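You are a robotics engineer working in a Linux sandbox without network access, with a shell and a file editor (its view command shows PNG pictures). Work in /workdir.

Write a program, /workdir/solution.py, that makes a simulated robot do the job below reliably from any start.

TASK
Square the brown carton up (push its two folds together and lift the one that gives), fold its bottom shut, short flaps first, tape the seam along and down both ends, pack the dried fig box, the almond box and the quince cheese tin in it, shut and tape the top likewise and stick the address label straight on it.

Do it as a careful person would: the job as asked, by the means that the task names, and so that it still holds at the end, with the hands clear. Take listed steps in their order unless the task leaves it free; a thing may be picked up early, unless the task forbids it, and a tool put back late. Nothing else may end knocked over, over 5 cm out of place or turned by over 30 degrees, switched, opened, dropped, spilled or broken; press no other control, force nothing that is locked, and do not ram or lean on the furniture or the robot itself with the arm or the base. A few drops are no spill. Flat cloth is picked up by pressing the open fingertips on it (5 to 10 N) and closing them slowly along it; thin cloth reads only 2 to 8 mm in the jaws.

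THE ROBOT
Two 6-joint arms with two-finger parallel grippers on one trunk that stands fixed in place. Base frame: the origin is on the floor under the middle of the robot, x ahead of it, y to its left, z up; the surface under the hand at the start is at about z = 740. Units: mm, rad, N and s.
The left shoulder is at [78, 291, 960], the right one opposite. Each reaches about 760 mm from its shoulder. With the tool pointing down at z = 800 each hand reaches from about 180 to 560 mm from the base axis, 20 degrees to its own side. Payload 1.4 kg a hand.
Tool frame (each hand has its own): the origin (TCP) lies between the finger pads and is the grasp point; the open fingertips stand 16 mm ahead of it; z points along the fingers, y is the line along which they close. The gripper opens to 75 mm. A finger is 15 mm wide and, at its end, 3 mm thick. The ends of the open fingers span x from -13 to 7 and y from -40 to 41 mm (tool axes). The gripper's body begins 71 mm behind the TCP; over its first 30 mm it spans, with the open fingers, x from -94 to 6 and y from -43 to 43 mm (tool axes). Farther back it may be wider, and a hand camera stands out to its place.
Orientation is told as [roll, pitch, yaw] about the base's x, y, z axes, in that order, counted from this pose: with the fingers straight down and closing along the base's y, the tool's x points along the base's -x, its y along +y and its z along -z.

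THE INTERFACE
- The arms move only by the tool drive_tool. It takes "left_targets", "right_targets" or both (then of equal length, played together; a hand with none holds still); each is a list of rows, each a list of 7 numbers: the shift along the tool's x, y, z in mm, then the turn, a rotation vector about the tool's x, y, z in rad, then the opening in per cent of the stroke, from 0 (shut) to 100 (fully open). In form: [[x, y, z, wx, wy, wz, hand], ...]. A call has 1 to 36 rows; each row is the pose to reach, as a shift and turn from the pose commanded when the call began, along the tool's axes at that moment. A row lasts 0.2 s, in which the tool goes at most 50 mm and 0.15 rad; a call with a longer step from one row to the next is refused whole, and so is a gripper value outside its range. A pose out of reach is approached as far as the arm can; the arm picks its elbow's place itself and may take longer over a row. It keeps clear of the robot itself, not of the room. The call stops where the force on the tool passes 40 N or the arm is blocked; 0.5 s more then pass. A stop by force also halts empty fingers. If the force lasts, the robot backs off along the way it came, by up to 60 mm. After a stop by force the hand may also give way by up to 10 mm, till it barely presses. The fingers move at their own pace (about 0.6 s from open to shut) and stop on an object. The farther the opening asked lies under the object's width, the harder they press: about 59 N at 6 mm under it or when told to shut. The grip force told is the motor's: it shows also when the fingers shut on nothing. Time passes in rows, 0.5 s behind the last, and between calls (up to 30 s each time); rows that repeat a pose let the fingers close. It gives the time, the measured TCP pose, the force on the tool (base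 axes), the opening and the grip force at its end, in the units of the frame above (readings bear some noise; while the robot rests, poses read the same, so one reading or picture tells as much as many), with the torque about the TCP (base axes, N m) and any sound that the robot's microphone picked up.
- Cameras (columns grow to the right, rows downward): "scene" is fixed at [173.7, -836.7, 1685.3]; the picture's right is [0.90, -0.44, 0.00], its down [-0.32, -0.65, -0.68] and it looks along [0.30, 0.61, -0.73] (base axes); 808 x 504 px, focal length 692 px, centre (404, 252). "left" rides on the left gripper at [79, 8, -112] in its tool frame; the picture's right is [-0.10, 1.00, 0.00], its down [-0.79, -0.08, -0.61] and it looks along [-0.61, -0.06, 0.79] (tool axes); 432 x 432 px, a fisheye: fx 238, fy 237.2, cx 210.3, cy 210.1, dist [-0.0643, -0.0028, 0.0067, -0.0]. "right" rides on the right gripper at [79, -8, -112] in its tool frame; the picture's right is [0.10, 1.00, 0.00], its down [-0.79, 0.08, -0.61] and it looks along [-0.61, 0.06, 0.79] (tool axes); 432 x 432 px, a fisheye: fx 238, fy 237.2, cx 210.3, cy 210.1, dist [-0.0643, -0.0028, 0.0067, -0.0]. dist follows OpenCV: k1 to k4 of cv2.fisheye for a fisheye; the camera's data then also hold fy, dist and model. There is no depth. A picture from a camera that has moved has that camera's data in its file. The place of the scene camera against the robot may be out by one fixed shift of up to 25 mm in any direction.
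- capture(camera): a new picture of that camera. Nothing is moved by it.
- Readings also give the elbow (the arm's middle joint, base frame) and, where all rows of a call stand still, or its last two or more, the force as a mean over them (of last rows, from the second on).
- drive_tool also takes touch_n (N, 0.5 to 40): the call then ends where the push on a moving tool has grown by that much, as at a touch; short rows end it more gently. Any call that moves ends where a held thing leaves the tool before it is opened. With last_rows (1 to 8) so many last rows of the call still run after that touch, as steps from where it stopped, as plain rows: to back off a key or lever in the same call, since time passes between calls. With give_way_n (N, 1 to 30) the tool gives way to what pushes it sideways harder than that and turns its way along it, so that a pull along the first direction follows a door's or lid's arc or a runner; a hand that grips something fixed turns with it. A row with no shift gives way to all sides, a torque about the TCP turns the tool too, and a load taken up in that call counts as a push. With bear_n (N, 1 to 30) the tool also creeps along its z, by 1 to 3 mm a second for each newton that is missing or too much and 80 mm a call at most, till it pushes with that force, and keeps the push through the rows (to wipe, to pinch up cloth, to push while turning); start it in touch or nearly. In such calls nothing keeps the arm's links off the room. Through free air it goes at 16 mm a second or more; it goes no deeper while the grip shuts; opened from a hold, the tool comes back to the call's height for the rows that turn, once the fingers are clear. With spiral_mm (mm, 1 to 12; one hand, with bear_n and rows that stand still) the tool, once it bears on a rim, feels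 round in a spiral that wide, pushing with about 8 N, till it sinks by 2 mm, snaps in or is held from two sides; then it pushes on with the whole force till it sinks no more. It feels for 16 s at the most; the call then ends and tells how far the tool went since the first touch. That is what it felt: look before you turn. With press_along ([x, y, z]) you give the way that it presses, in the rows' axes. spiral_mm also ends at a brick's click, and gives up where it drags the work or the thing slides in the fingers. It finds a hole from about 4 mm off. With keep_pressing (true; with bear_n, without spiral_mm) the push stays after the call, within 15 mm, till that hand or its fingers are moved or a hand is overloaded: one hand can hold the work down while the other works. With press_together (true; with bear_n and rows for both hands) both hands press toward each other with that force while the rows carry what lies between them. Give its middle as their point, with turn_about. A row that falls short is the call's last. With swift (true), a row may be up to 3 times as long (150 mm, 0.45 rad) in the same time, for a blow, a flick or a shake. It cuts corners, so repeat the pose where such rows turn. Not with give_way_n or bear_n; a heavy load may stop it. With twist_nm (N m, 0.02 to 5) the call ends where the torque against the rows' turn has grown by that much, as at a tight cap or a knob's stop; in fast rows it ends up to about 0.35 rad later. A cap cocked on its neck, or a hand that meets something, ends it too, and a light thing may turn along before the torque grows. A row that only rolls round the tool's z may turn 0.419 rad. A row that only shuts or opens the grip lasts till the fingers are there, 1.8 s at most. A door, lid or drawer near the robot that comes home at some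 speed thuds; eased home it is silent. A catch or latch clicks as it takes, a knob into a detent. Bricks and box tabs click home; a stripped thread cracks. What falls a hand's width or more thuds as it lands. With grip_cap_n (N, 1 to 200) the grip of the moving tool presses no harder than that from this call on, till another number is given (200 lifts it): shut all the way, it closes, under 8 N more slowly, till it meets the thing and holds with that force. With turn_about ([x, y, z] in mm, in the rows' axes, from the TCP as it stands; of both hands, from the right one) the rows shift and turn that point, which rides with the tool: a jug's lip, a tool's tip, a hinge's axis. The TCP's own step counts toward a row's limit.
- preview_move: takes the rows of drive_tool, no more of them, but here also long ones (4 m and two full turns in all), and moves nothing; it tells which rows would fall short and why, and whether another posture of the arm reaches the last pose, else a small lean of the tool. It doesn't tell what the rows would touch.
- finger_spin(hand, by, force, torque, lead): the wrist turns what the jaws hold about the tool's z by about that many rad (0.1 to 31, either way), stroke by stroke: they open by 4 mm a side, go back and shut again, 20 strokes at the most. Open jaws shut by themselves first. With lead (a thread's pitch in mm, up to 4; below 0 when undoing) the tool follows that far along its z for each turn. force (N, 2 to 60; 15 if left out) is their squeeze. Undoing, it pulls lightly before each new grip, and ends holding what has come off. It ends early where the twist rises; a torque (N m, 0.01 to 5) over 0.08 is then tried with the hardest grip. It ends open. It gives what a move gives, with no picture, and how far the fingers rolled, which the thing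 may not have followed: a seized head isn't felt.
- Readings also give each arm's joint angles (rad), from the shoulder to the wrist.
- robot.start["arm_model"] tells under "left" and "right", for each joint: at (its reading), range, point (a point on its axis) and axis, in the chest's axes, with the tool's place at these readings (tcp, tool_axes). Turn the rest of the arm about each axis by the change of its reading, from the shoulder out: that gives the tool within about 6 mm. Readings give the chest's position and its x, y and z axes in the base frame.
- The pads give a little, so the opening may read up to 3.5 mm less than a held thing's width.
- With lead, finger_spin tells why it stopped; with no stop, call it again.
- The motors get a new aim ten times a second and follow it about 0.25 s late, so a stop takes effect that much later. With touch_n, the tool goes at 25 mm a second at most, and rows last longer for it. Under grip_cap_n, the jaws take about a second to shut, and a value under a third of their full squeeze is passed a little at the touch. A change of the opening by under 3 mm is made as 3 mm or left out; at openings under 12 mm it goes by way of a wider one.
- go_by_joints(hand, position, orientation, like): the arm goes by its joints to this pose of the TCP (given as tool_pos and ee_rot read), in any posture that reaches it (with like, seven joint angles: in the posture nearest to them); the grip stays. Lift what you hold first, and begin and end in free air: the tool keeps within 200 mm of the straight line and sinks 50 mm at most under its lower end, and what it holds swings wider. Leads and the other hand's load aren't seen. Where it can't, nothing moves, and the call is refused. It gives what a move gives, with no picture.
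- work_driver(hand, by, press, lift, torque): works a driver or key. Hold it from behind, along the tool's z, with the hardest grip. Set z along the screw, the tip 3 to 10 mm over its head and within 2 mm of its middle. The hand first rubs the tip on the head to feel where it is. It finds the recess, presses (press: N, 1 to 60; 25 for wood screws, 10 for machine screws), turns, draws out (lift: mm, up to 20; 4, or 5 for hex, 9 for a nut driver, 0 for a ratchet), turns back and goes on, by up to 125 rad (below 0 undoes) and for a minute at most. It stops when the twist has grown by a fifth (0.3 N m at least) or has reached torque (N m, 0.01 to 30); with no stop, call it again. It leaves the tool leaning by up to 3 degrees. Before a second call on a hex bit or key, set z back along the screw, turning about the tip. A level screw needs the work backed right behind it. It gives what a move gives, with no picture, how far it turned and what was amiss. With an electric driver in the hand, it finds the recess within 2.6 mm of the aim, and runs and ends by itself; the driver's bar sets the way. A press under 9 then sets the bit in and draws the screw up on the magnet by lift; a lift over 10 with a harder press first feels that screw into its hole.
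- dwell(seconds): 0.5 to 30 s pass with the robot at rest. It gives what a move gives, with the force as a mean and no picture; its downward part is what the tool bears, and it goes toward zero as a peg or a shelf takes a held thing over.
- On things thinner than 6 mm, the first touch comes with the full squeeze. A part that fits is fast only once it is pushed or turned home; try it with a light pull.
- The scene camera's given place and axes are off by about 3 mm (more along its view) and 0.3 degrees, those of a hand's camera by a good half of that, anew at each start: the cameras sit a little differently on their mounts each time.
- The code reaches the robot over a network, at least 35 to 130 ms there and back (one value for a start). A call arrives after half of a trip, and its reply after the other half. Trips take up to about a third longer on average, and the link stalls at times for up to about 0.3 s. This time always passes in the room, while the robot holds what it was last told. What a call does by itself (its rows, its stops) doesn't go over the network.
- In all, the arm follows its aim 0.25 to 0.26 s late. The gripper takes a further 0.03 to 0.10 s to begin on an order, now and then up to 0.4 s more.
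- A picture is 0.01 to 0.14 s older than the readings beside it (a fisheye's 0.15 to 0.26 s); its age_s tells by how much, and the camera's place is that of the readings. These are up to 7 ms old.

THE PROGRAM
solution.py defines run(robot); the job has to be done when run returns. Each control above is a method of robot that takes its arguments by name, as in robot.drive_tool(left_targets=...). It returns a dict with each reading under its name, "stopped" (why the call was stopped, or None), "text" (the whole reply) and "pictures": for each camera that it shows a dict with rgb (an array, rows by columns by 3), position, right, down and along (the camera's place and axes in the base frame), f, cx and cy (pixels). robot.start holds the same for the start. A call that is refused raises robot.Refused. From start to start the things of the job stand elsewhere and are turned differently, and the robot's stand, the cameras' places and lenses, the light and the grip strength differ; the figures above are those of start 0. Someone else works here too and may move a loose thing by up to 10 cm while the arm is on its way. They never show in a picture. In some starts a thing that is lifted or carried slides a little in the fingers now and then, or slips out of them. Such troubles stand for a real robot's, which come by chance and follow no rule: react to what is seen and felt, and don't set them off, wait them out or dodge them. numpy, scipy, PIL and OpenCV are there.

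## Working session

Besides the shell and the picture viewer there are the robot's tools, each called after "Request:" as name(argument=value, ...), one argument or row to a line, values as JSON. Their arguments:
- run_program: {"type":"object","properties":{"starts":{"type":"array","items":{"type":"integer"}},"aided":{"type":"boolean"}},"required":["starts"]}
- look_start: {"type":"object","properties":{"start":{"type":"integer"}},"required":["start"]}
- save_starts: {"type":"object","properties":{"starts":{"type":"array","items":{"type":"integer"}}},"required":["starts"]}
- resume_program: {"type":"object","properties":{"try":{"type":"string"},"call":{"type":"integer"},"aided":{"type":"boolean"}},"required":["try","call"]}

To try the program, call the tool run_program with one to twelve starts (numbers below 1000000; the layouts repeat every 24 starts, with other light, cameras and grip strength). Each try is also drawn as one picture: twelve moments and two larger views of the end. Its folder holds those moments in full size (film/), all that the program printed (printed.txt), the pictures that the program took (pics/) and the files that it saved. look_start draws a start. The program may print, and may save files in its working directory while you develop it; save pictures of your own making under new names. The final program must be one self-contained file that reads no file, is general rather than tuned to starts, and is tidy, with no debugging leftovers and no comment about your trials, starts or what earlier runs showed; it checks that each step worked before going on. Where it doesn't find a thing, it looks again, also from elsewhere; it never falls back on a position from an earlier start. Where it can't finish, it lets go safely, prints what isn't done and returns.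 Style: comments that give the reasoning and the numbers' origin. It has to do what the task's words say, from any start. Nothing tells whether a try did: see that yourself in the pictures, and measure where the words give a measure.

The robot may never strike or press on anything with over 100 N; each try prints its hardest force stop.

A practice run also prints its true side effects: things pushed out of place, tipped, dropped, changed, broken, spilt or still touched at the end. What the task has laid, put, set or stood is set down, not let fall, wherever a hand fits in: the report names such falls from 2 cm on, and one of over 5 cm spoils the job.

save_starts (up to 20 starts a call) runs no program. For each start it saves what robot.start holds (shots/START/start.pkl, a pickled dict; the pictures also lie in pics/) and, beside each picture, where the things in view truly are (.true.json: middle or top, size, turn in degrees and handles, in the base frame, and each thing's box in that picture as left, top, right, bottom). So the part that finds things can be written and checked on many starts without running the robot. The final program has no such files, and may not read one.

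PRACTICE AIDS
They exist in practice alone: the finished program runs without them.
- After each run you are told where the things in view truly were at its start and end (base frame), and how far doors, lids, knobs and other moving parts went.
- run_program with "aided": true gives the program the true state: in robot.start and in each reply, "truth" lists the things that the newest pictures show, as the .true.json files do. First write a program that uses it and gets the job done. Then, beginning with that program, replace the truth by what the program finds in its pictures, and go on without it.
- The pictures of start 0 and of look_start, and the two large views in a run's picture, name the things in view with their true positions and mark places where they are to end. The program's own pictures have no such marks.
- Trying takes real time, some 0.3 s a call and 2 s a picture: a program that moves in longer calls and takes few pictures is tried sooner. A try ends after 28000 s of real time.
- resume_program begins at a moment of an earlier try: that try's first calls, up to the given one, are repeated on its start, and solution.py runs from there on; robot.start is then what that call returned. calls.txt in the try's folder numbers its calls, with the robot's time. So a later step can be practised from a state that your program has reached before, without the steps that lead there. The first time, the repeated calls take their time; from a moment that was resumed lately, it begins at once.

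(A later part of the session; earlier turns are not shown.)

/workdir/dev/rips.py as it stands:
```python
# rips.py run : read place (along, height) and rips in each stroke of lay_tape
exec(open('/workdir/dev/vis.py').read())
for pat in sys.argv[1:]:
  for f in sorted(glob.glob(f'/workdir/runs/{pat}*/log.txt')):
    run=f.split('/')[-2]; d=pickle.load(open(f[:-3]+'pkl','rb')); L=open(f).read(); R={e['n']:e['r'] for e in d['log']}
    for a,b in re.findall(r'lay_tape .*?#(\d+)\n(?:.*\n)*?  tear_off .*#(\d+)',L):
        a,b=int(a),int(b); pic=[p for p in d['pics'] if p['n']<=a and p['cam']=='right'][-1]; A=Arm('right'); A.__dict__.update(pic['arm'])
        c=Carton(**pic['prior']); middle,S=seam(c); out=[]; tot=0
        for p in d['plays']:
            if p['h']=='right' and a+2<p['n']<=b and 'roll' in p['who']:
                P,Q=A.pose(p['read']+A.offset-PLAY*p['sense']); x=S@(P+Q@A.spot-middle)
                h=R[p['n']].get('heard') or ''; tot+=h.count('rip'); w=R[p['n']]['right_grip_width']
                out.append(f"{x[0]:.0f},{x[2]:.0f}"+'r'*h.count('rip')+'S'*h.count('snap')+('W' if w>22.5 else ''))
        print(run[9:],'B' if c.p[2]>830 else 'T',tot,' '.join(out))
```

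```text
truly, at the start (base frame, mm): brown carton middle [493.0, -60.0, 742.0], turned -59.0 degrees; dried fig box middle [426.0, 212.0, 758.0], turned -62.0 degrees; brown carton inside top [451.0, -86.0, 818.0], turned -59.0 degrees; almond box middle [483.0, 339.0, 757.0], turned 179.0 degrees; quince cheese tin middle [409.0, -233.0, 762.0], turned -91.0 degrees; address label middle [651.0, 280.0, 815.0], turned -85.0 degrees; brown carton left bottom flap middle [401.0, -81.0, 748.0], turned to 0.0 degrees (shut 90.0, open 0.0); brown carton front bottom flap middle [413.0, -109.0, 742.0], turned to 0.0 degrees (shut 90.0, open 0.0); brown carton left wall middle [478.0, -34.0, 748.0], turned to 2.0 degrees (shut 90.0, open 0.0); brown carton back bottom flap middle [492.0, -237.0, 751.0], turned to 0.0 degrees (shut 90.0, open 0.0); brown carton left top flap middle [555.0, 12.0, 748.0], turned to 0.0 degrees (shut 90.0, open 0.0); brown carton back wall middle [572.0, -188.0, 751.0], turned to 178.0 degrees (shut 90.0, open 0.0); brown carton front top flap middle [574.0, -11.0, 742.0], turned to 0.0 degrees (shut 90.0, open 0.0); brown carton back top flap middle [652.0, -139.0, 751.0], turned to 0.0 degrees (shut 90.0, open 0.0)
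truly, at the end (base frame, mm): brown carton middle [527.0, -100.0, 797.0], turned -87.0 degrees; address label middle [481.0, -101.0, 855.0], turned -178.0 degrees; brown carton right wall middle [456.0, -214.0, 797.0], turned to 87.4 degrees (shut 90.0, open 0.0); brown carton back top flap middle [412.0, -113.0, 853.0], turned to 90.1 degrees (shut 90.0, open 0.0); brown carton back wall middle [374.0, -115.0, 797.0], turned to 92.6 degrees (shut 90.0, open 0.0); brown carton front top flap middle [489.0, -102.0, 853.0], turned to 90.2 degrees (shut 90.0, open 0.0); brown carton left top flap middle [448.0, -39.0, 845.0], turned to 95.5 degrees (shut 90.0, open 0.0); brown carton left wall middle [445.0, -1.0, 797.0], turned to 87.4 degrees (shut 90.0, open 0.0); label feeder middle [677.0, 283.0, 777.0], turned -85.0 degrees; red tape gun middle [659.0, -372.0, 769.0], turned -3.0 degrees
truly, parts that move: brown carton left bottom flap turns from 90 (shut) to 0 (open) degrees: 0 at the start, 0 to 155.8 on the way, 89.7 at the end; brown carton front bottom flap turns from 90 (shut) to 0 (open) degrees: 0 at the start, -1.7 to 90.4 on the way, 90 at the end; brown carton left wall turns from 90 (shut) to 0 (open) degrees: 2 at the start, 2 to 134.4 on the way, 87.4 at the end; brown carton back bottom flap turns from 90 (shut) to 0 (open) degrees: 0 at the start, -15.6 to 90.4 on the way, 90 at the end; brown carton left top flap turns from 90 (shut) to 0 (open) degrees: 0 at the start, 0 to 157.1 on the way, 95.5 at the end; brown carton back wall turns from 90 (shut) to 0 (open) degrees: 178 at the start, 45.6 to 178 on the way, 92.6 at the end; brown carton front top flap turns from 90 (shut) to 0 (open) degrees: 0 at the start, -2.6 to 90.4 on the way,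 90.2 at the end; brown carton back top flap turns from 90 (shut) to 0 (open) degrees: 0 at the start, -0.7 to 90.4 on the way, 90.1 at the end

start 103: the program ran to its end; ended at 1702 s after 759 calls; force stops 0; side effects: none; picture: runs/088_start103/film.png
truly, at the start (base frame, mm): brown carton middle [426.0, 24.0, 742.0], turned -96.0 degrees; dried fig box middle [354.0, 251.0, 758.0], turned -103.0 degrees; brown carton inside top [377.0, 29.0, 818.0], turned -96.0 degrees; almond box middle [325.0, 393.0, 757.0], turned -41.0 degrees; quince cheese tin middle [342.0, -250.0, 762.0], turned -82.0 degrees; address label middle [542.0, 302.0, 815.0], turned -115.0 degrees; brown carton back bottom flap middle [317.0, -116.0, 751.0], turned to 0.0 degrees (shut 90.0, open 0.0); brown carton right bottom flap middle [318.0, -146.0, 744.0], turned to -0.0 degrees (shut 90.0, open 0.0); brown carton back wall middle [411.0, -126.0, 751.0], turned to 178.0 degrees (shut 90.0, open 0.0); brown carton right wall middle [407.0, -156.0, 744.0], turned to 2.0 degrees (shut 90.0, open 0.0); brown carton front bottom flap middle [333.0, 33.0, 742.0], turned to 0.0 degrees (shut 90.0, open 0.0); brown carton left bottom flap middle [340.0, 63.0, 748.0], turned to 0.0 degrees (shut 90.0, open 0.0); brown carton left wall middle [429.0, 54.0, 748.0], turned to 2.0 degrees (shut 90.0, open 0.0); brown carton back top flap middle [504.0, -135.0, 751.0], turned to 0.0 degrees (shut 90.0, open 0.0); brown carton right top flap middle [497.0, -165.0, 744.0], turned to -0.0 degrees (shut 90.0, open 0.0); label feeder middle [565.0, 291.0, 777.0], turned -115.0 degrees
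truly, at the end (base frame, mm): brown carton middle [539.0, -99.0, 797.0], turned -87.0 degrees; address label middle [498.0, -97.0, 855.0], turned -177.0 degrees; brown carton right top flap middle [465.0, -174.0, 849.0], turned to 90.7 degrees (shut 90.0, open 0.0); brown carton right wall middle [468.0, -212.0, 797.0], turned to 88.2 degrees (shut 90.0, open 0.0); brown carton back top flap middle [424.0, -109.0, 853.0], turned to 90.3 degrees (shut 90.0, open 0.0); brown carton back wall middle [386.0, -111.0, 797.0], turned to 91.8 degrees (shut 90.0, open 0.0); brown carton front top flap middle [501.0, -101.0, 853.0], turned to 90.3 degrees (shut 90.0, open 0.0); label feeder middle [565.0, 291.0, 777.0], turned -115.0 degrees; red tape gun middle [564.0, -371.0, 769.0], turned 5.0 degrees; brown carton left top flap middle [460.0, -36.0, 846.0], turned to 95.4 degrees (shut 90.0, open 0.0); brown carton left wall middle [457.0, 1.0, 797.0], turned to 88.2 degrees (shut 90.0, open 0.0)
truly, parts that move: brown carton back bottom flap turns from 90 (shut) to 0 (open) degrees: 0 at the start, -14.6 to 90.5 on the way, 90 at the end; brown carton right bottom flap turns from 90 (shut) to 0 (open) degrees: -0 at the start, -0 to 155 on the way, 89.7 at the end; brown carton back wall turns from 90 (shut) to 0 (open) degrees: 178 at the start, 45.5 to 178 on the way, 91.8 at the end; brown carton right wall turns from 90 (shut) to 0 (open) degrees: 2 at the start, 2 to 134.5 on the way, 88.2 at the end; brown carton front bottom flap turns from 90 (shut) to 0 (open) degrees: 0 at the start, -2.2 to 90.5 on the way, 90 at the end; brown carton left bottom flap turns from 90 (shut) to 0 (open) degrees: 0 at the start, -0.2 to 154.8 on the way, 89.7 at the end; brown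 carton left wall turns from 90 (shut) to 0 (open) degrees: 2 at the start, 2 to 134.5 on the way, 88.2 at the end; brown carton back top flap turns from 90 (shut) to 0 (open) degrees: 0 at the start, -0.4 to 90.4 on the way, 90.3 at the end

start 104: the program ran to its end; ended at 1763 s after 788 calls; force stops 0; side effects: none; picture: runs/088_start104/film.png
truly, at the start (base frame, mm): dried fig box middle [466.0, 405.0, 758.0], turned -166.0 degrees; brown carton inside top [440.0, 45.0, 818.0], turned -90.0 degrees; almond box middle [386.0, 232.0, 757.0], turned -84.0 degrees; quince cheese tin middle [385.0, -285.0, 762.0], turned -90.0 degrees; address label middle [595.0, 300.0, 815.0], turned -90.0 degrees; brown carton back bottom flap middle [396.0, -105.0, 751.0], turned to 0.0 degrees (shut 90.0, open 0.0); brown carton front bottom flap middle [396.0, 45.0, 742.0], turned to 0.0 degrees (shut 90.0, open 0.0); brown carton left bottom flap middle [400.0, 75.0, 748.0], turned to 0.0 degrees (shut 90.0, open 0.0); brown carton right bottom flap middle [400.0, -135.0, 744.0], turned to -0.0 degrees (shut 90.0, open 0.0); brown carton back wall middle [490.0, -105.0, 751.0], turned to 178.0 degrees (shut 90.0, open 0.0); brown carton left wall middle [490.0, 75.0, 748.0], turned to 2.0 degrees (shut 90.0, open 0.0); brown carton right wall middle [490.0, -135.0, 744.0], turned to 2.0 degrees (shut 90.0, open 0.0); label feeder middle [621.0, 300.0, 777.0], turned -90.0 degrees; brown carton back top flap middle [584.0, -105.0, 751.0], turned to 0.0 degrees (shut 90.0, open 0.0); brown carton left top flap middle [580.0, 75.0, 748.0], turned to 0.0 degrees (shut 90.0, open 0.0); brown carton front top flap middle [584.0, 45.0, 742.0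], turned to 0.0 degrees (shut 90.0, open 0.0)
truly, at the end (base frame, mm): brown carton middle [532.0, -100.0, 797.0], turned -87.0 degrees; address label middle [486.0, -104.0, 855.0], turned -177.0 degrees; brown carton right top flap middle [458.0, -177.0, 849.0], turned to 90.8 degrees (shut 90.0, open 0.0); brown carton right wall middle [462.0, -215.0, 797.0], turned to 87.4 degrees (shut 90.0, open 0.0); brown carton back top flap middle [417.0, -114.0, 853.0], turned to 90.2 degrees (shut 90.0, open 0.0); brown carton back wall middle [379.0, -116.0, 797.0], turned to 92.6 degrees (shut 90.0, open 0.0); red tape gun middle [522.0, -367.0, 769.0], turned 10.0 degrees; brown carton front top flap middle [494.0, -103.0, 853.0], turned to 90.2 degrees (shut 90.0, open 0.0); brown carton left top flap middle [453.0, -39.0, 846.0], turned to 95.3 degrees (shut 90.0, open 0.0); label feeder middle [621.0, 300.0, 777.0], turned -90.0 degrees; brown carton left wall middle [449.0, -1.0, 797.0], turned to 87.4 degrees (shut 90.0, open 0.0)
truly, parts that move: brown carton back bottom flap turns from 90 (shut) to 0 (open) degrees: 0 at the start, -14.5 to 90.4 on the way, 90 at the end; brown carton front bottom flap turns from 90 (shut) to 0 (open) degrees: 0 at the start, -2.3 to 90.4 on the way, 90 at the end; brown carton left bottom flap turns from 90 (shut) to 0 (open) degrees: 0 at the start, -0.5 to 153.2 on the way, 89.7 at the end; brown carton right bottom flap turns from 90 (shut) to 0 (open) degrees: -0 at the start, -0 to 154.2 on the way, 89.7 at the end; brown carton back wall turns from 90 (shut) to 0 (open) degrees: 178 at the start, 46.1 to 178 on the way, 92.6 at the end; brown carton left wall turns from 90 (shut) to 0 (open) degrees: 2 at the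 start, 2 to 133.9 on the way, 87.4 at the end; brown carton right wall turns from 90 (shut) to 0 (open) degrees: 2 at the start, 2 to 133.9 on the way, 87.4 at the end; brown carton back top flap turns from 90 (shut) to 0 (open) degrees: 0 at the start, -0.9 to 90.3 on the way, 90.2 at the end

start 105: the program ran to its end; ended at 1790 s after 811 calls; force stops 0; side effects: none; picture: runs/088_start105/film.png
truly, at the start (base frame, mm): brown carton middle [460.0, -26.0, 742.0], turned -91.0 degrees; dried fig box middle [446.0, 145.0, 758.0], turned 178.0 degrees; brown carton inside top [410.0, -26.0, 818.0], turned -91.0 degrees; almond box middle [586.0, 146.0, 757.0], turned -34.0 degrees; quince cheese tin middle [350.0, -302.0, 762.0], turned -99.0 degrees; address label middle [593.0, 296.0, 815.0], turned -90.0 degrees; brown carton back bottom flap middle [365.0, -175.0, 751.0], turned to 0.0 degrees (shut 90.0, open 0.0); brown carton front bottom flap middle [366.0, -25.0, 742.0], turned to 0.0 degrees (shut 90.0, open 0.0); brown carton back wall middle [458.0, -176.0, 751.0], turned to 178.0 degrees (shut 90.0, open 0.0); brown carton left bottom flap middle [370.0, 5.0, 748.0], turned to 0.0 degrees (shut 90.0, open 0.0); brown carton left wall middle [460.0, 4.0, 748.0], turned to 2.0 degrees (shut 90.0, open 0.0); brown carton back top flap middle [552.0, -177.0, 751.0], turned to 0.0 degrees (shut 90.0, open 0.0); brown carton front top flap middle [554.0, -27.0, 742.0], turned to 0.0 degrees (shut 90.0, open 0.0); brown carton left top flap middle [550.0, 3.0, 748.0], turned to 0.0 degrees (shut 90.0, open 0.0); red tape gun middle [601.0, -386.0, 769.0], turned 24.0 degrees
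truly, at the end (base frame, mm): address label middle [498.0, -102.0, 855.0], turned -179.0 degrees; brown carton right wall middle [469.0, -216.0, 797.0], turned to 87.4 degrees (shut 90.0, open 0.0); brown carton back top flap middle [428.0, -113.0, 853.0], turned to 90.1 degrees (shut 90.0, open 0.0); brown carton back wall middle [389.0, -114.0, 797.0], turned to 92.6 degrees (shut 90.0, open 0.0); brown carton front top flap middle [505.0, -104.0, 853.0], turned to 90.2 degrees (shut 90.0, open 0.0); brown carton left top flap middle [465.0, -40.0, 847.0], turned to 93.9 degrees (shut 90.0, open 0.0); label feeder middle [619.0, 296.0, 777.0], turned -90.0 degrees; red tape gun middle [604.0, -387.0, 769.0], turned 23.0 degrees; brown carton left wall middle [463.0, -2.0, 797.0], turned to 87.4 degrees (shut 90.0, open 0.0)
truly, parts that move: brown carton back bottom flap turns from 90 (shut) to 0 (open) degrees: 0 at the start, -15.6 to 90.4 on the way, 90 at the end; brown carton front bottom flap turns from 90 (shut) to 0 (open) degrees: 0 at the start, -1.8 to 90.4 on the way, 90 at the end; brown carton back wall turns from 90 (shut) to 0 (open) degrees: 178 at the start, 46.7 to 178 on the way, 92.6 at the end; brown carton left bottom flap turns from 90 (shut) to 0 (open) degrees: 0 at the start, -0.4 to 151.5 on the way, 89.7 at the end; brown carton left wall turns from 90 (shut) to 0 (open) degrees: 2 at the start, 2 to 133.3 on the way, 87.4 at the end; brown carton back top flap turns from 90 (shut) to 0 (open) degrees: 0 at the start, 0 to 90.3 on the way, 90.1 at the end; brown carton front top flap turns from 90 (shut) to 0 (open) degrees: 0 at the start, -2.2 to 90.4 on the way, 90.2 at the end; brown carton left top flap turns from 90 (shut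) to 0 (open) degrees: 0 at the start, -0.1 to 154.7 on the way, 93.9 at the end

start 109: the program ran to its end; ended at 1819 s after 802 calls; force stops 0; side effects: none; picture: runs/088_start109/film.png
truly, at the start (base frame, mm): dried fig box middle [456.0, 193.0, 758.0], turned -76.0 degrees; brown carton inside top [524.0, -52.0, 818.0], turned 176.0 degrees; almond box middle [374.0, 364.0, 757.0], turned 57.0 degrees; quince cheese tin middle [321.0, -308.0, 762.0], turned -108.0 degrees; address label middle [583.0, 195.0, 815.0], turned -107.0 degrees; brown carton back wall middle [371.0, -92.0, 751.0], turned to 178.0 degrees (shut 90.0, open 0.0); brown carton back bottom flap middle [378.0, 2.0, 751.0], turned to 0.0 degrees (shut 90.0, open 0.0); brown carton back top flap middle [365.0, -186.0, 751.0], turned to 0.0 degrees (shut 90.0, open 0.0); label feeder middle [608.0, 187.0, 777.0], turned -107.0 degrees; brown carton front bottom flap middle [527.0, -8.0, 742.0], turned to 0.0 degrees (shut 90.0, open 0.0); brown carton front top flap middle [515.0, -196.0, 742.0], turned to 0.0 degrees (shut 90.0, open 0.0); brown carton left bottom flap middle [557.0, -14.0, 748.0], turned to 0.0 degrees (shut 90.0, open 0.0); brown carton left wall middle [551.0, -104.0, 748.0], turned to 2.0 degrees (shut 90.0, open 0.0); brown carton left top flap middle [545.0, -194.0, 748.0], turned to 0.0 degrees (shut 90.0, open 0.0); red tape gun middle [458.0, -453.0, 769.0], turned -14.0 degrees
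truly, at the end (base frame, mm): address label middle [494.0, -102.0, 855.0], turned -179.0 degrees; brown carton right wall middle [466.0, -215.0, 797.0], turned to 87.4 degrees (shut 90.0, open 0.0); brown carton back top flap middle [424.0, -113.0, 853.0], turned to 90.1 degrees (shut 90.0, open 0.0); brown carton back wall middle [385.0, -115.0, 797.0], turned to 92.6 degrees (shut 90.0, open 0.0); red tape gun middle [460.0, -453.0, 769.0], turned -15.0 degrees; brown carton front top flap middle [500.0, -104.0, 853.0], turned to 90.3 degrees (shut 90.0, open 0.0); brown carton left top flap middle [461.0, -40.0, 846.0], turned to 94.7 degrees (shut 90.0, open 0.0); label feeder middle [608.0, 187.0, 777.0], turned -107.0 degrees; brown carton left wall middle [458.0, -2.0, 797.0], turned to 87.4 degrees (shut 90.0, open 0.0)
truly, parts that move: brown carton back wall turns from 90 (shut) to 0 (open) degrees: 178 at the start, 46.9 to 178 on the way, 92.6 at the end; brown carton back bottom flap turns from 90 (shut) to 0 (open) degrees: 0 at the start, -14.8 to 90.4 on the way, 90 at the end; brown carton back top flap turns from 90 (shut) to 0 (open) degrees: 0 at the start, -1.1 to 90.4 on the way, 90.1 at the end; brown carton front bottom flap turns from 90 (shut) to 0 (open) degrees: 0 at the start, -3 to 90.4 on the way, 90 at the end; brown carton front top flap turns from 90 (shut) to 0 (open) degrees: 0 at the start, -2.1 to 90.4 on the way, 90.3 at the end; brown carton left bottom flap turns from 90 (shut) to 0 (open) degrees: 0 at the start, -0.1 to 152.1 on the way, 89.7 at the end; brown carton left wall turns from 90 (shut) to 0 (open) degrees: 2 at the start, 2 to 133.1 on the way, 87.4 at the end; brown carton left top flap turns from 90 (shut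) to 0 (open) degrees: 0 at the start, 0 to 156 on the way, 94.7 at the end

start 110: the program ran to its end; ended at 1752 s after 795 calls; force stops 0; side effects: none; picture: runs/088_start110/film.png
truly, at the start (base frame, mm): brown carton middle [452.0, 1.0, 742.0], turned -81.0 degrees; dried fig box middle [506.0, 194.0, 758.0], turned 38.0 degrees; brown carton inside top [403.0, -8.0, 818.0], turned -81.0 degrees; almond box middle [583.0, 325.0, 757.0], turned -32.0 degrees; quince cheese tin middle [422.0, -341.0, 762.0], turned -66.0 degrees; address label middle [737.0, 228.0, 815.0], turned -98.0 degrees; brown carton back bottom flap middle [384.0, -163.0, 751.0], turned to 0.0 degrees (shut 90.0, open 0.0); brown carton right bottom flap middle [393.0, -192.0, 744.0], turned to -0.0 degrees (shut 90.0, open 0.0); brown carton front bottom flap middle [359.0, -15.0, 742.0], turned to 0.0 degrees (shut 90.0, open 0.0); brown carton left bottom flap middle [358.0, 16.0, 748.0], turned to 0.0 degrees (shut 90.0, open 0.0); brown carton left wall middle [447.0, 30.0, 748.0], turned to 2.0 degrees (shut 90.0, open 0.0); brown carton back wall middle [476.0, -147.0, 751.0], turned to 178.0 degrees (shut 90.0, open 0.0); brown carton right wall middle [481.0, -177.0, 744.0], turned to 2.0 degrees (shut 90.0, open 0.0); brown carton left top flap middle [535.0, 45.0, 748.0], turned to 0.0 degrees (shut 90.0, open 0.0); brown carton front top flap middle [544.0, 16.0, 742.0], turned to 0.0 degrees (shut 90.0, open 0.0); brown carton back top flap middle [569.0, -132.0, 751.0], turned to 0.0 degrees (shut 90.0, open 0.0)
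truly, at the end (base frame, mm): brown carton middle [546.0, -100.0, 797.0], turned -87.0 degrees; address label middle [496.0, -97.0, 855.0], turned -176.0 degrees; brown carton right top flap middle [473.0, -175.0, 848.0], turned to 92.3 degrees (shut 90.0, open 0.0); brown carton right wall middle [476.0, -213.0, 797.0], turned to 88.9 degrees (shut 90.0, open 0.0); brown carton back top flap middle [431.0, -110.0, 853.0], turned to 90.1 degrees (shut 90.0, open 0.0); brown carton back wall middle [393.0, -112.0, 797.0], turned to 91.1 degrees (shut 90.0, open 0.0); brown carton front top flap middle [508.0, -102.0, 853.0], turned to 90.1 degrees (shut 90.0, open 0.0); brown carton left top flap middle [466.0, -38.0, 849.0], turned to 89.8 degrees (shut 90.0, open 0.0); red tape gun middle [632.0, -366.0, 769.0], turned 27.0 degrees; brown carton left wall middle [463.0, 1.0, 797.0], turned to 88.9 degrees (shut 90.0, open 0.0)
truly, parts that move: brown carton back bottom flap turns from 90 (shut) to 0 (open) degrees: 0 at the start, -15.6 to 90.5 on the way, 90 at the end; brown carton right bottom flap turns from 90 (shut) to 0 (open) degrees: -0 at the start, -0 to 154.3 on the way, 89.7 at the end; brown carton front bottom flap turns from 90 (shut) to 0 (open) degrees: 0 at the start, -1.8 to 90.5 on the way, 90 at the end; brown carton left bottom flap turns from 90 (shut) to 0 (open) degrees: 0 at the start, 0 to 156.5 on the way, 89.7 at the end; brown carton left wall turns from 90 (shut) to 0 (open) degrees: 2 at the start, 2 to 134.2 on the way, 88.9 at the end; brown carton back wall turns from 90 (shut) to 0 (open) degrees: 178 at the start, 45.8 to 178 on the way, 91.1 at the end; brown carton right wall turns from 90 (shut) to 0 (open) degrees: 2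 at the start, 2 to 134.2 on the way, 88.9 at the end; brown carton left top flap turns from 90 (shut) to 0 (open) degrees: 0 at the start, 0 to 139.2 on the way, 89.8 at the end
```

```bash
cd /workdir && export OMP_NUM_THREADS=1 && dev/S 088 2>&1 | cut -c1-260 | head -120
```

```text
78 fig t=1015 calls 458 cpu 39 tapes 1  
    take fig#432: fig slides in hand 
    STOPPED: THE LEFT ARM CANNOT REACH [375. 405. 815.]. 
    STOPPED: THE LEFT ARM CANNOT REACH [375. 405. 815.]. 
    STOPPED: THE LEFT ARM CANNOT REACH [375. 405. 815.]. 
    NOT DONE: PACK THE FIG BOX; PACK THE ALMOND BOX; PACK THE TIN; FOLD TH
91 x t=1906 calls 886 cpu 69 tapes 2  [ 7.4, -33.9, 0.3] , -0.6  
    take fig#421: row 5 (left hand): held thing left tool 
    pull_out#434: fig keeps being moved 
    take fig#454: row 6 (left hand): held thing left tool 
    take almond#502: row 6 (left hand): held thing left tool 
    search#525: almond keeps being moved 
    take almond#532: almond keeps being moved 
    pull_out#539: almond keeps being moved 
    take almond#547: almond keeps being moved
96 x t=1795 calls 786 cpu 66 tapes 2  [ 1.4, -30.7, 0.4] , 0.0 
97 x t=1800 calls 805 cpu 69 tapes 2  [ 0.1, -30.9, 0.3] , -0.6  
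    shift_open#428: flap is not in left hand
98 x t=1759 calls 800 cpu 65 tapes 2  [ -0.6, -29.4, 0.4] , 0.3  
    bend_long#616: row 32 (left hand): arm was blocked
100 x t=1834 calls 817 cpu 66 tapes 2  [ 5.6, -32.7, 0.3] , -0.4  
    take fig#441: fig keeps being moved
101 x t=1850 calls 821 cpu 70 tapes 2  [ 4.9, -30.8, 0.4] , -1.1  
    search#795: gun keeps being moved
103 x t=1702 calls 759 cpu 64 tapes 2  [ 6.3, -35.8, 0.3] , 0.2 
104 x t=1762 calls 788 cpu 63 tapes 2  [ 2.2, -30.7, 0.3] , -0.4  
    drag#108: carton slides from under left hand 
    take tin#487: tin slides in hand
105 x t=1790 calls 811 cpu 71 tapes 2  [ 5.7, -32.1, 0.3] , -0.7  
    take gun#51: gun keeps being moved 
    take gun#58: row 7 (right hand): held thing left tool
109 x t=1819 calls 802 cpu 63 tapes 2  [ 5.4, -32.2, 0.3] , -1.1  
    drag#114: left hand out of reach, approached as far as 
    drag#112: row 6 (row 6: arm would meet robot's body; short 
    drag#130: left hand out of reach, approached as far as 
    drag#128: row 6 (row 6: arm would meet robot's body; short
110 x t=1752 calls 795 cpu 66 tapes 2  [ 7.4, -27. , 0.4] , 0.5  
    shift_open#420: flap is not in left hand
```

```bash
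cd /workdir && export OMP_NUM_THREADS=1 && python3 dev/rips.py 088 2>&1 | cut -c1-200 | tail -60; python3 dev/tc.py 088 2>&1 | cut -c1-200 | tail -40
```

```text
100 B 15 -108,-27r -109,-17r -110,-2 -105,4 -99,10 -88,12 -76,11 -74,9r -56,9r -31,9r 3,8rr 33,7rr 62,7rr 88,8r 98,8r 99,11 106,11 111,10 118,3 122,-1 127,-6 122,-12 121,-31r 115,-30 114,-43r 113,-55
100 T 16 -110,-23rr -111,-11r -113,-5 -109,5 -103,11 -91,13 -76,13 -73,10r -60,10r -31,11r 3,10rr 37,9rr 65,9rr 91,9r 103,9r 99,11 106,12 109,11 121,3 127,-5 124,-12 124,-33r 123,-34 121,-38 122,-54r
101 B 16 -108,-27rr -108,-10r -106,-4 -105,-4 -90,3 -80,3 -75,1r -56,2r -29,2r -0,2rr 31,3rr 62,3rr 87,5r 97,5r 98,7 104,7 108,7 116,3 120,-3 124,-7 121,-15 120,-26r 117,-28 116,-41 114,-56r
101 T 15 -109,-20rr -109,-11 -108,0 -101,8 -88,10 -74,9 -74,8r -57,8r -31,8r 2,8rr 33,7rr 64,7rr 92,7r 100,8r 101,9 107,9 113,9 120,4 124,0 129,-3 125,-10 126,-22r 125,-33 123,-43r 121,-55
103 B 14 -109,-21r -109,-7r -106,4 -94,10 -88,11 -75,11 -73,9r -62,9 -33,9r 2,8rr 39,7rr 65,7rr 94,6r 104,6r 104,9 111,9 117,6 124,-1 127,-4 125,-10 124,-31r 117,-30 115,-35 115,-51r
103 T 14 -109,-19rr -111,-10 -107,2 -103,5 -87,8 -74,9 -72,6r -61,6 -32,6r 0,6rr 35,6rr 66,5rr 91,6r 101,6r 102,9 106,9 113,6 120,1 124,-4 123,-12 123,-23r 122,-27 121,-42 120,-55r
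104 B 14 -108,-17rr -108,-9 -105,5 -90,11 -83,11 -72,11 -73,9r -61,9 -31,9r -0,8rr 37,7rr 68,6rr 93,5r 105,5r 105,8 110,7 114,7 120,2 125,-4 129,-9 125,-12 124,-28r 119,-30 118,-33 117,-54r
104 T 15 -110,-21rr -111,-10 -110,0 -105,6 -94,9 -82,10 -76,8r -58,8r -33,8r -1,7rr 37,6rr 65,6rr 93,6r 103,6r 106,8 107,8 110,8 119,1 123,-3 127,-7 122,-5 123,-25r 122,-26 120,-46r 120,-51
105 B 14 -109,-25r -109,-8r -107,2 -101,8 -88,11 -76,10 -76,9r -61,8 -31,8r 0,8rr 37,7rr 66,6rr 93,6r 102,6r 104,9 109,9 114,8 121,1 126,-6 124,-8 124,-30r 115,-26 115,-41 115,-52r
105 T 14 -110,-20rr -110,-11 -109,0 -105,5 -91,10 -78,10 -75,7r -59,7 -31,7r 2,7rr 35,6rr 65,6rr 93,6r 102,5r 101,9 106,9 113,7 120,0 124,-5 123,-10 122,-30r 121,-24 118,-44r 119,-54
109 B 14 -106,-28r -107,-12r -105,-2 -102,1 -83,8 -71,7 -72,6r -62,5 -32,5r 3,5rr 35,4rr 63,4r 89,4rr 99,4r 101,7 105,6 109,7 115,5 121,-1 126,-8 124,-9 122,-26r 114,-30 111,-42 111,-55r
109 T 15 -107,-22rr -108,-11 -106,-1 -103,3 -87,8 -74,8 -73,6r -59,6 -30,6r 1,5rr 34,4rr 65,3rr 90,3r 100,3r 102,6 106,6 109,6 121,-1 124,-4 128,-8 125,-12 125,-25r 122,-25 120,-45r 120,-55r
110 B 14 -109,-30r -109,-13r -109,-3 -103,3 -93,7 -81,7 -76,5r -59,5 -32,5r 0,5rr 33,4rr 60,5rr 89,5r 97,5r 99,8 105,8 110,7 117,1 121,-4 125,-7 122,-15 121,-27r 114,-26 112,-40 110,-54r
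110 T 14 -109,-23r -110,-10r -111,-4 -105,5 -98,11 -87,12 -74,11 -73,9r -60,9 -32,10r 0,9rr 33,8rr 64,7rr 92,7r 100,7r 102,9 108,9 113,8 119,2 124,-2 128,-7 124,-13 125,-28r 123,-25 121,-41 121,-54r
78 B 15 -109,-29r -109,-12r -104,1 -91,7 -85,7 -73,7 -74,5r -58,5r -32,5r -1,4rr 34,4rr 65,3rr 89,3r 101,3r 101,5 107,5 111,4 119,-3 123,-8 121,-8 122,-28r 116,-27 113,-43 112,-52r
91 B 15 -107,-22r -107,-7r -107,3 -105,6 -102,10 -86,15 -73,14 -73,12r -60,11 -29,11r 3,11rr 36,9rr 66,8rr 95,7r 103,7r 105,9 111,9 115,9 123,2 127,-4 126,-11 126,-31r 118,-23r 115,-42r 114,-52
91 T 16 -108,-17rr -109,-6r -110,-2 -108,4 -97,15 -87,14 -73,14 -73,12r -55,12r -29,11r -2,10rr 38,9rr 66,8r 94,7rr 104,7r 104,10 109,10 113,10 121,7 127,-2 131,-7 127,-10 127,-23r 125,-27 123,-47r 12
96 B 13 -107,-18r -107,-7 -105,5 -102,6 -87,13 -75,13 -74,11r -59,11 -31,11r 2,10rr 38,9rr 69,7rr 94,6r 104,6r 106,8 110,8 115,8 124,1 129,-5 127,-7 128,-29r 119,-28 117,-44r 117,-50
96 T 14 -108,-23r -109,-9r -108,-0 -101,7 -90,10 -76,9 -74,8r -59,7 -30,7r 3,7rr 36,6rr 64,6rr 90,6r 101,6r 103,9 107,9 110,8 120,2 125,-4 124,-10 124,-26r 123,-28 122,-44r 121,-54
97 B 14 -107,-21r -107,-10r -107,1 -102,6 -89,11 -77,11 -74,9r -59,8 -31,8r 0,7rr 38,6rr 65,5rr 91,5r 102,6r 101,8 107,7 110,8 117,6 124,-3 128,-7 125,-15 123,-29r 114,-24 113,-41 112,-54r
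97 T 13 -107,-20r -108,-10 -109,0 -105,6 -101,12 -88,14 -74,13 -72,11r -60,11 -32,11r 1,10rr 35,9rr 67,7rr 93,7r 103,7r 103,9 109,10 112,9 122,3 126,-2 130,-8 126,-10 126,-24r 125,-27 122,-42 121,-53r
98 B 15 -110,-21r -111,-5r -107,6 -105,6 -88,13 -74,13 -73,11r -60,11r -32,11r -1,10rr 36,9rr 66,8rr 95,7r 103,7r 105,9 111,9 117,6 122,2 126,-4 125,-13 123,-24r 120,-31 116,-35 116,-52r
98 T 17 -111,-21rr -111,-7r -112,-2 -107,5 -101,11 -90,12 -77,11 -74,10r -60,10r -30,10r -0,10rr 34,8rr 66,7rr 93,7r 102,7r 103,9 107,9 113,9 121,3 126,-3 125,-8 125,-21r 125,-30r 117,-44r 117,-54
100 365 3 ########|#################|######## ########|#################|########
100 742 3 ########|#################|######## ########|#################|########
101 377 3 ########|#################|######## ########|#################|########
101 714 3 ########|#################|######## ########|#################|########
103 350 3 ########|#################|######## ########|#################|########
103 685 3 ########|#################|######## ########|#################|########
104 364 2 ########|#################|######## ########|#################|########
104 717 2 ########|#################|######## ########|#################|########
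105 390 3 ########|#################|######## ########|#################|########
105 730 3 ...#####|#################|######## ......##|#################|########
109 388 3 ########|#################|######## ########|#################|########
109 732 2 ########|#################|######## ########|#################|########
110 359 3 ########|#################|######## ########|#################|########
110 710 3 ########|#################|######## ########|#################|########
78 359 3 ########|#################|######## ########|#################|########
91 345 3 ########|#################|######## ########|#################|########
91 813 2 ########|#################|######## ########|#################|########
96 371 3 ########|#################|######## ########|#################|########
96 711 3 ########|#################|######## ########|#################|########
97 366 3 ########|#################|######## ########|#################|########
97 730 3 ########|#################|######## ########|#################|########
98 375 3 ########|#################|######## ########|#################|########
98 724 3 ########|#################|######## ########|#################|########
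```

```bash
cd /workdir && export OMP_NUM_THREADS=1 && ls tries 2>/dev/null | tail -3; cat dev/L; cat dev/S | head -40; dev/L 088_start78 'take fig' 220 | tail -70
```

```text
#!/bin/bash
# L run [from-pattern] : compact log
f=/workdir/runs/$1/log.txt
awk -v p="${2:-survey}" '$0~p{s=1} s' $f | grep -vE '^ *choose . (1.00|-125|-333)|^shift_open' | sed -E 's/ tilt 90//; s/ +/ /g; s/ LOW.*//; s/\[ /[/g' | cut -c1-${3:-150}
#!/usr/bin/env python3
# S run : one summary per start
import sys,glob,re
for f in sorted(glob.glob(f'/workdir/runs/{sys.argv[1]}*/log.txt'),key=lambda f:int(re.search(r'start(\d+)',f).group(1))):
    step=''; out=[]; mark=''; n=''; lab=''
    for l in open(f):
        s=l.strip(); m=re.match(r'([a-z_]+) .*t=\d+ #(\d+)',s)
        if m: step=m.group(1)+(' '+s.split()[2][:6] if m.group(1) in('take','crease','overbend') else ''); n=m.group(2)
        k=re.search(r'\[#(\d+)',s); n=k.group(1) if k else n
        if s.startswith('== mark'): mark=s.split()[2]
        elif s.startswith('!!RETRY'): out.append(f"{step}#{n}: "+re.sub(r'stopped in |; the commanded.*|the ','',s[8:])[:48])
        elif s.startswith(('Stopped','Not done')) or 'Error' in s: out.append(s[:70].upper())
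        elif s.startswith('>>') and 'snap' not in s and 'rip' not in s and not('overbend' in step and 'left the tool' in s): 
            t=f"{step}{s.split()[1]}: "+re.sub(r'the |heard : ','',s.split(' ',3)[3])[:44]
            if not out or out[-1].split(':')[1][:20]!=t.split(':')[1][:20]: out.append(t)
        elif '] label (' in s or '] label None' in s: lab=s.split('true')[1].replace('array','').replace('np.float64','')
        elif s.startswith('END'): end=s[4:]
    tapes=sum(l.strip().startswith('lay_tape') for l in open(f))
    print(f.split('/')[-2].split('_')[1][5:],mark,end,'tapes',tapes,re.sub(r'[ ()]+',' ',lab),*['\n    '+o for o in out[:int(sys.argv[2]) if sys.argv[2:] else 9]])
```

```bash
cd /workdir && cat src/k_pack.py src/m_job.py
```

```text
# ---------------------------------------------------------------- the goods

# Where each is set down: across and along the carton, and the hand's tilt, which keeps it off the far wall. The tin
# stays 50 mm from the end, under the short flap's sweep. For the near ones the hand just fits in, with its outer
# finger at the near wall and the wrist's motor at the far flap's edge.
PLACES = {'fig': (37, -18, 20 * DEG), 'almond': (-20, -53, 2.5 * DEG), 'tin': (-20, 29, 2.5 * DEG)}
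# Hand and camera are 203 mm long and only fit in, with 9 mm to spare, when leaning and this far off the middle.
PITCH, OFF_MIDDLE = 18 * DEG, 31


def packing_grip(name):
    return grip_on(GOODS[name], PITCH, 0 if name == 'tin' else OFF_MIDDLE + PLACES[name][1] * SIDE[OWNER[name]])


def stow(rig, name):
    """Sets the held one of the goods on the carton's floor."""
    hand, size, (across, along, tilt) = OWNER[name], GOODS[name], PLACES[name]
    arm = rig.arm[hand]

    def way(height, aside=0):
        c = rig.carton
        # Above the rim, where the arm is at its longest, the hand leans toward the robot.
        R = c.R @ Ry(-np.interp(height, [45, 130], [tilt, 8 * DEG])) @ Rz(-SIDE[hand] * SQUARE)
        low = size[1] / 2 * abs(np.sin(tilt)) + size[2] / 2 * np.cos(tilt)
        p = c.place(np.interp(height, [45, 130], [across, 5]), along + aside * np.sign(along), 2 * BOARD - LID + low + height)
        return to(p + R @ arm.grip[0], R @ arm.grip[1])

    rig.come(hand, way(200))
    measure_grip(rig, hand)
    if has_slid(arm, packing_grip(name)):
        raise Retry(f'the {name} slides in the hand')
    confirm(rig, hand)
    rig.move(hand, way(175), way(130), way(85), speed=12)
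    for aside in (0, 7):      # if it meets a neighbour on the way down, it is tried again nearer to the carton's end
        rig.move(hand, way(45, aside), speed=8, hold=1)
        rig.settle(hand)
        rig.check_grip(hand, name)
        rig.move(hand, way(22, aside), speed=7, hold=1)
        if rig.miss(hand)[2] < 7:
            break
    rig.move(hand, way(4 if across > 0 else 7, aside), speed=7, hold=1)
    rig.check_grip(hand, name)
    way_out = [way(45, aside), way(130), way(175)]
    rig.things[name] = rig.things[name].at(rig.carton.place(across, along, -30), rig.carton.yaw + SQUARE)
    arm.empty()
    rig.move(hand, to(gap=size[1] + 7), hold=3)
    rig.move(hand, *way_out, speed=12, hold=1)


def in_carton(rig, name):
    """Whether a thing that slipped out of the hand in or over the carton shows in it.

    The boxes show by 4 square cm of their colour. In the shade the tin looks like card, so it takes its rim.
    """
    c, hand, kind = rig.carton, OWNER[name], KINDS[name]
    if rig.arm[hand].holding or norm((rig.things[name].p - c.p)[:2]) > 150:
        return False
    picture = view(rig, hand, c.p, vec(0.2, 0.55 * SIDE[hand], 1), 260)
    if name == 'tin':
        p = c.place(0, 0, 2 * BOARD - LID + GOODS[name][2] / 2)
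        rim = lambda x: placed(kind.shape, p + x[:3], rot(x[3:]))
        return any(refine(picture, 'brown', rim, (x, y, 0, 0, 0, 0), (6, 6, 4, 0.1, 0.1, 0.01)).share > 0.68
                   for x, y, _ in sweep(picture, 'brown', rim(np.zeros(6)), p, 80, 0, 5))
    spots = np.array([c.place(x, y, -12) for x, y in product(range(-65, 66, 5), range(-95, 96, 5))])
    return picture.mask(kind.colour)[picture.pixels(picture.project(spots))].sum() > 16


@persistent
def pack(rig, name, place):
    """Packs one of the goods, with the carton at this place."""
    hand, grip = OWNER[name], packing_grip(name)
    if not in_carton(rig, name):
        if has_slid(rig.arm[hand], grip) or not stands_at(rig.carton, place, 20):
            put_back(rig, hand)
        shift_open(rig, place, 20)
        if not rig.arm[hand].holding:
            set_aside(rig, name, rig.carton.boxes())
            rig.things[name], = rig.choose(hand, [(0, t) for t in both_ends(rig.things[name])], lambda t: down_to(t, grip),
                                           rig.room([name]), OPEN, other=False)[1]
            take(rig, hand, name, grip)
        stow(rig, name)
    del rig.things[name]
    look(rig, hand)


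# ---------------------------------------------------------------- the job

# The carton's places (x, y and yaw), chosen for the arms' reach.
BOTTOM = vec(452, -94), 5 * DEG
LEFT_PACKS = vec(425, 20), -14 * DEG
TOP = vec(461, -110), 4.5 * DEG

STEPS = [('find the things', survey),
         ('square the carton up', open_carton),
         ('fold its bottom shut', fold_flaps, BOTTOM),
         ('tape the bottom', seal, BOTTOM),
         ('turn the carton over', turn_over),
         ('pack the fig box', pack, 'fig', LEFT_PACKS),
         ('pack the almond box', pack, 'almond', LEFT_PACKS),
         ('pack the tin', pack, 'tin', TOP),
         ('fold the top shut', fold_flaps, TOP),
         ('tape the top', seal, TOP),
         ('stick the label on', stick_label)]


@persistent
def clear_hands(rig):
    """Sets down what the hands still hold, and takes them away from the work."""
    for hand in HANDS:
        put_back(rig, hand)
        rig.arm[hand].empty()
    rig.rest(*HANDS)


def attempt(rig, step, *args):
    """Whether a step worked. If not, it says why and frees the hands."""
    try:
        step(rig, *args)
        return True
    except (GiveUp, rig.robot.Refused) as trouble:
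        print(f'Stopped: {trouble}.')
    for hand in HANDS:
        with suppress(GiveUp, rig.robot.Refused):
            rig.back_off(hand)
    return False


def run(robot):
    cv2.setNumThreads(1)
    rig, undone = Rig(robot), []
    for what, step, *args in STEPS:
        if undone or not attempt(rig, step, *args):
            undone.append(what)
    if undone:
        attempt(rig, clear_hands)
    if 'gun' in rig.homes and not attempt(rig, return_gun):
        undone.append('put the tape gun back')
    if not attempt(rig, clear_hands):
        undone.append('clear the hands')
    print('Not done: ' + '; '.join(undone) if undone else 'The parcel is packed, taped and labelled.')
```

```bash
cd /workdir && ls runs | tail -14; dev/L $(ls runs | grep '088.*start78') 'mark over' 220 | tail -90
```

```text
087_start94
087_start95
088_start100
088_start101
088_start103
088_start104
088_start105
088_start109
088_start110
088_start78
088_start91
088_start96
088_start97
088_start98
== mark over call 415 t=935 cpu 36
pack fig ([425 20] -14d) t=935 #415
 shift_open ([425 20] -14d) 20 t=935 #415
 [#419 l] c=[460 -20 797] yaw -1.0 skew 91 UP n1 l-0 f-0 r-0 m113 s0.78 | err [1 -5 0] [-0.2 -0.3 0.2] sk-0 -0 -0 -1 -0
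 [#429 l] c=[426 24 796] yaw -13.7 skew 92 UP n1 l-1 f1 r-2 m239 s0.72 | err [0 -2 -2] [-0.5 -0. 0.3] sk-0 0 -1 -0 -2
 set_aside fig .. t=965 #429
 take left fig ([9 0 18] R) t=965 #429
 [#432] fig@[382 409]20 err [-3.9 0.4 -0.4] 1.5
 !!RETRY the fig slides in the hand
 choose l 0.95 (0d 0d 0d 1)
 [#441 l] c=[425 23 797] yaw -13.4 skew 92 UP n1 l-2 f1 r-2 m173 s0.75 | err [-1 -3 -1] [-0.3 -0. 0.5] sk-0 -0 -2 0 -2
 put left fig@[382 409]-160 t=988 #441
Stopped: the left arm cannot reach [375. 405. 815.].
put left fig@[382 409]-160 t=988 #441
Stopped: the left arm cannot reach [375. 405. 815.].
return_gun t=988 #441
 take right gun ([-95 -28 -6] R) t=988 #441
 [#446] gun@[418 -588]33 err [5.5 -2.2 0.1] 0.5
 put right gun@[554 -447]10 t=1003 #449
 [#457] gun@[555 -445]9 err [2.4 -2.6 0.1] 0.4
== mark fig call 457 t=1012 cpu 39
put left fig@[382 409]-160 t=1012 #457
Stopped: the left arm cannot reach [375. 405. 815.].
Not done: pack the fig box; pack the almond box; pack the tin; fold the top shut; tape the top; stick the label on; clear the hands
END t=1015 calls 458 cpu 39
```

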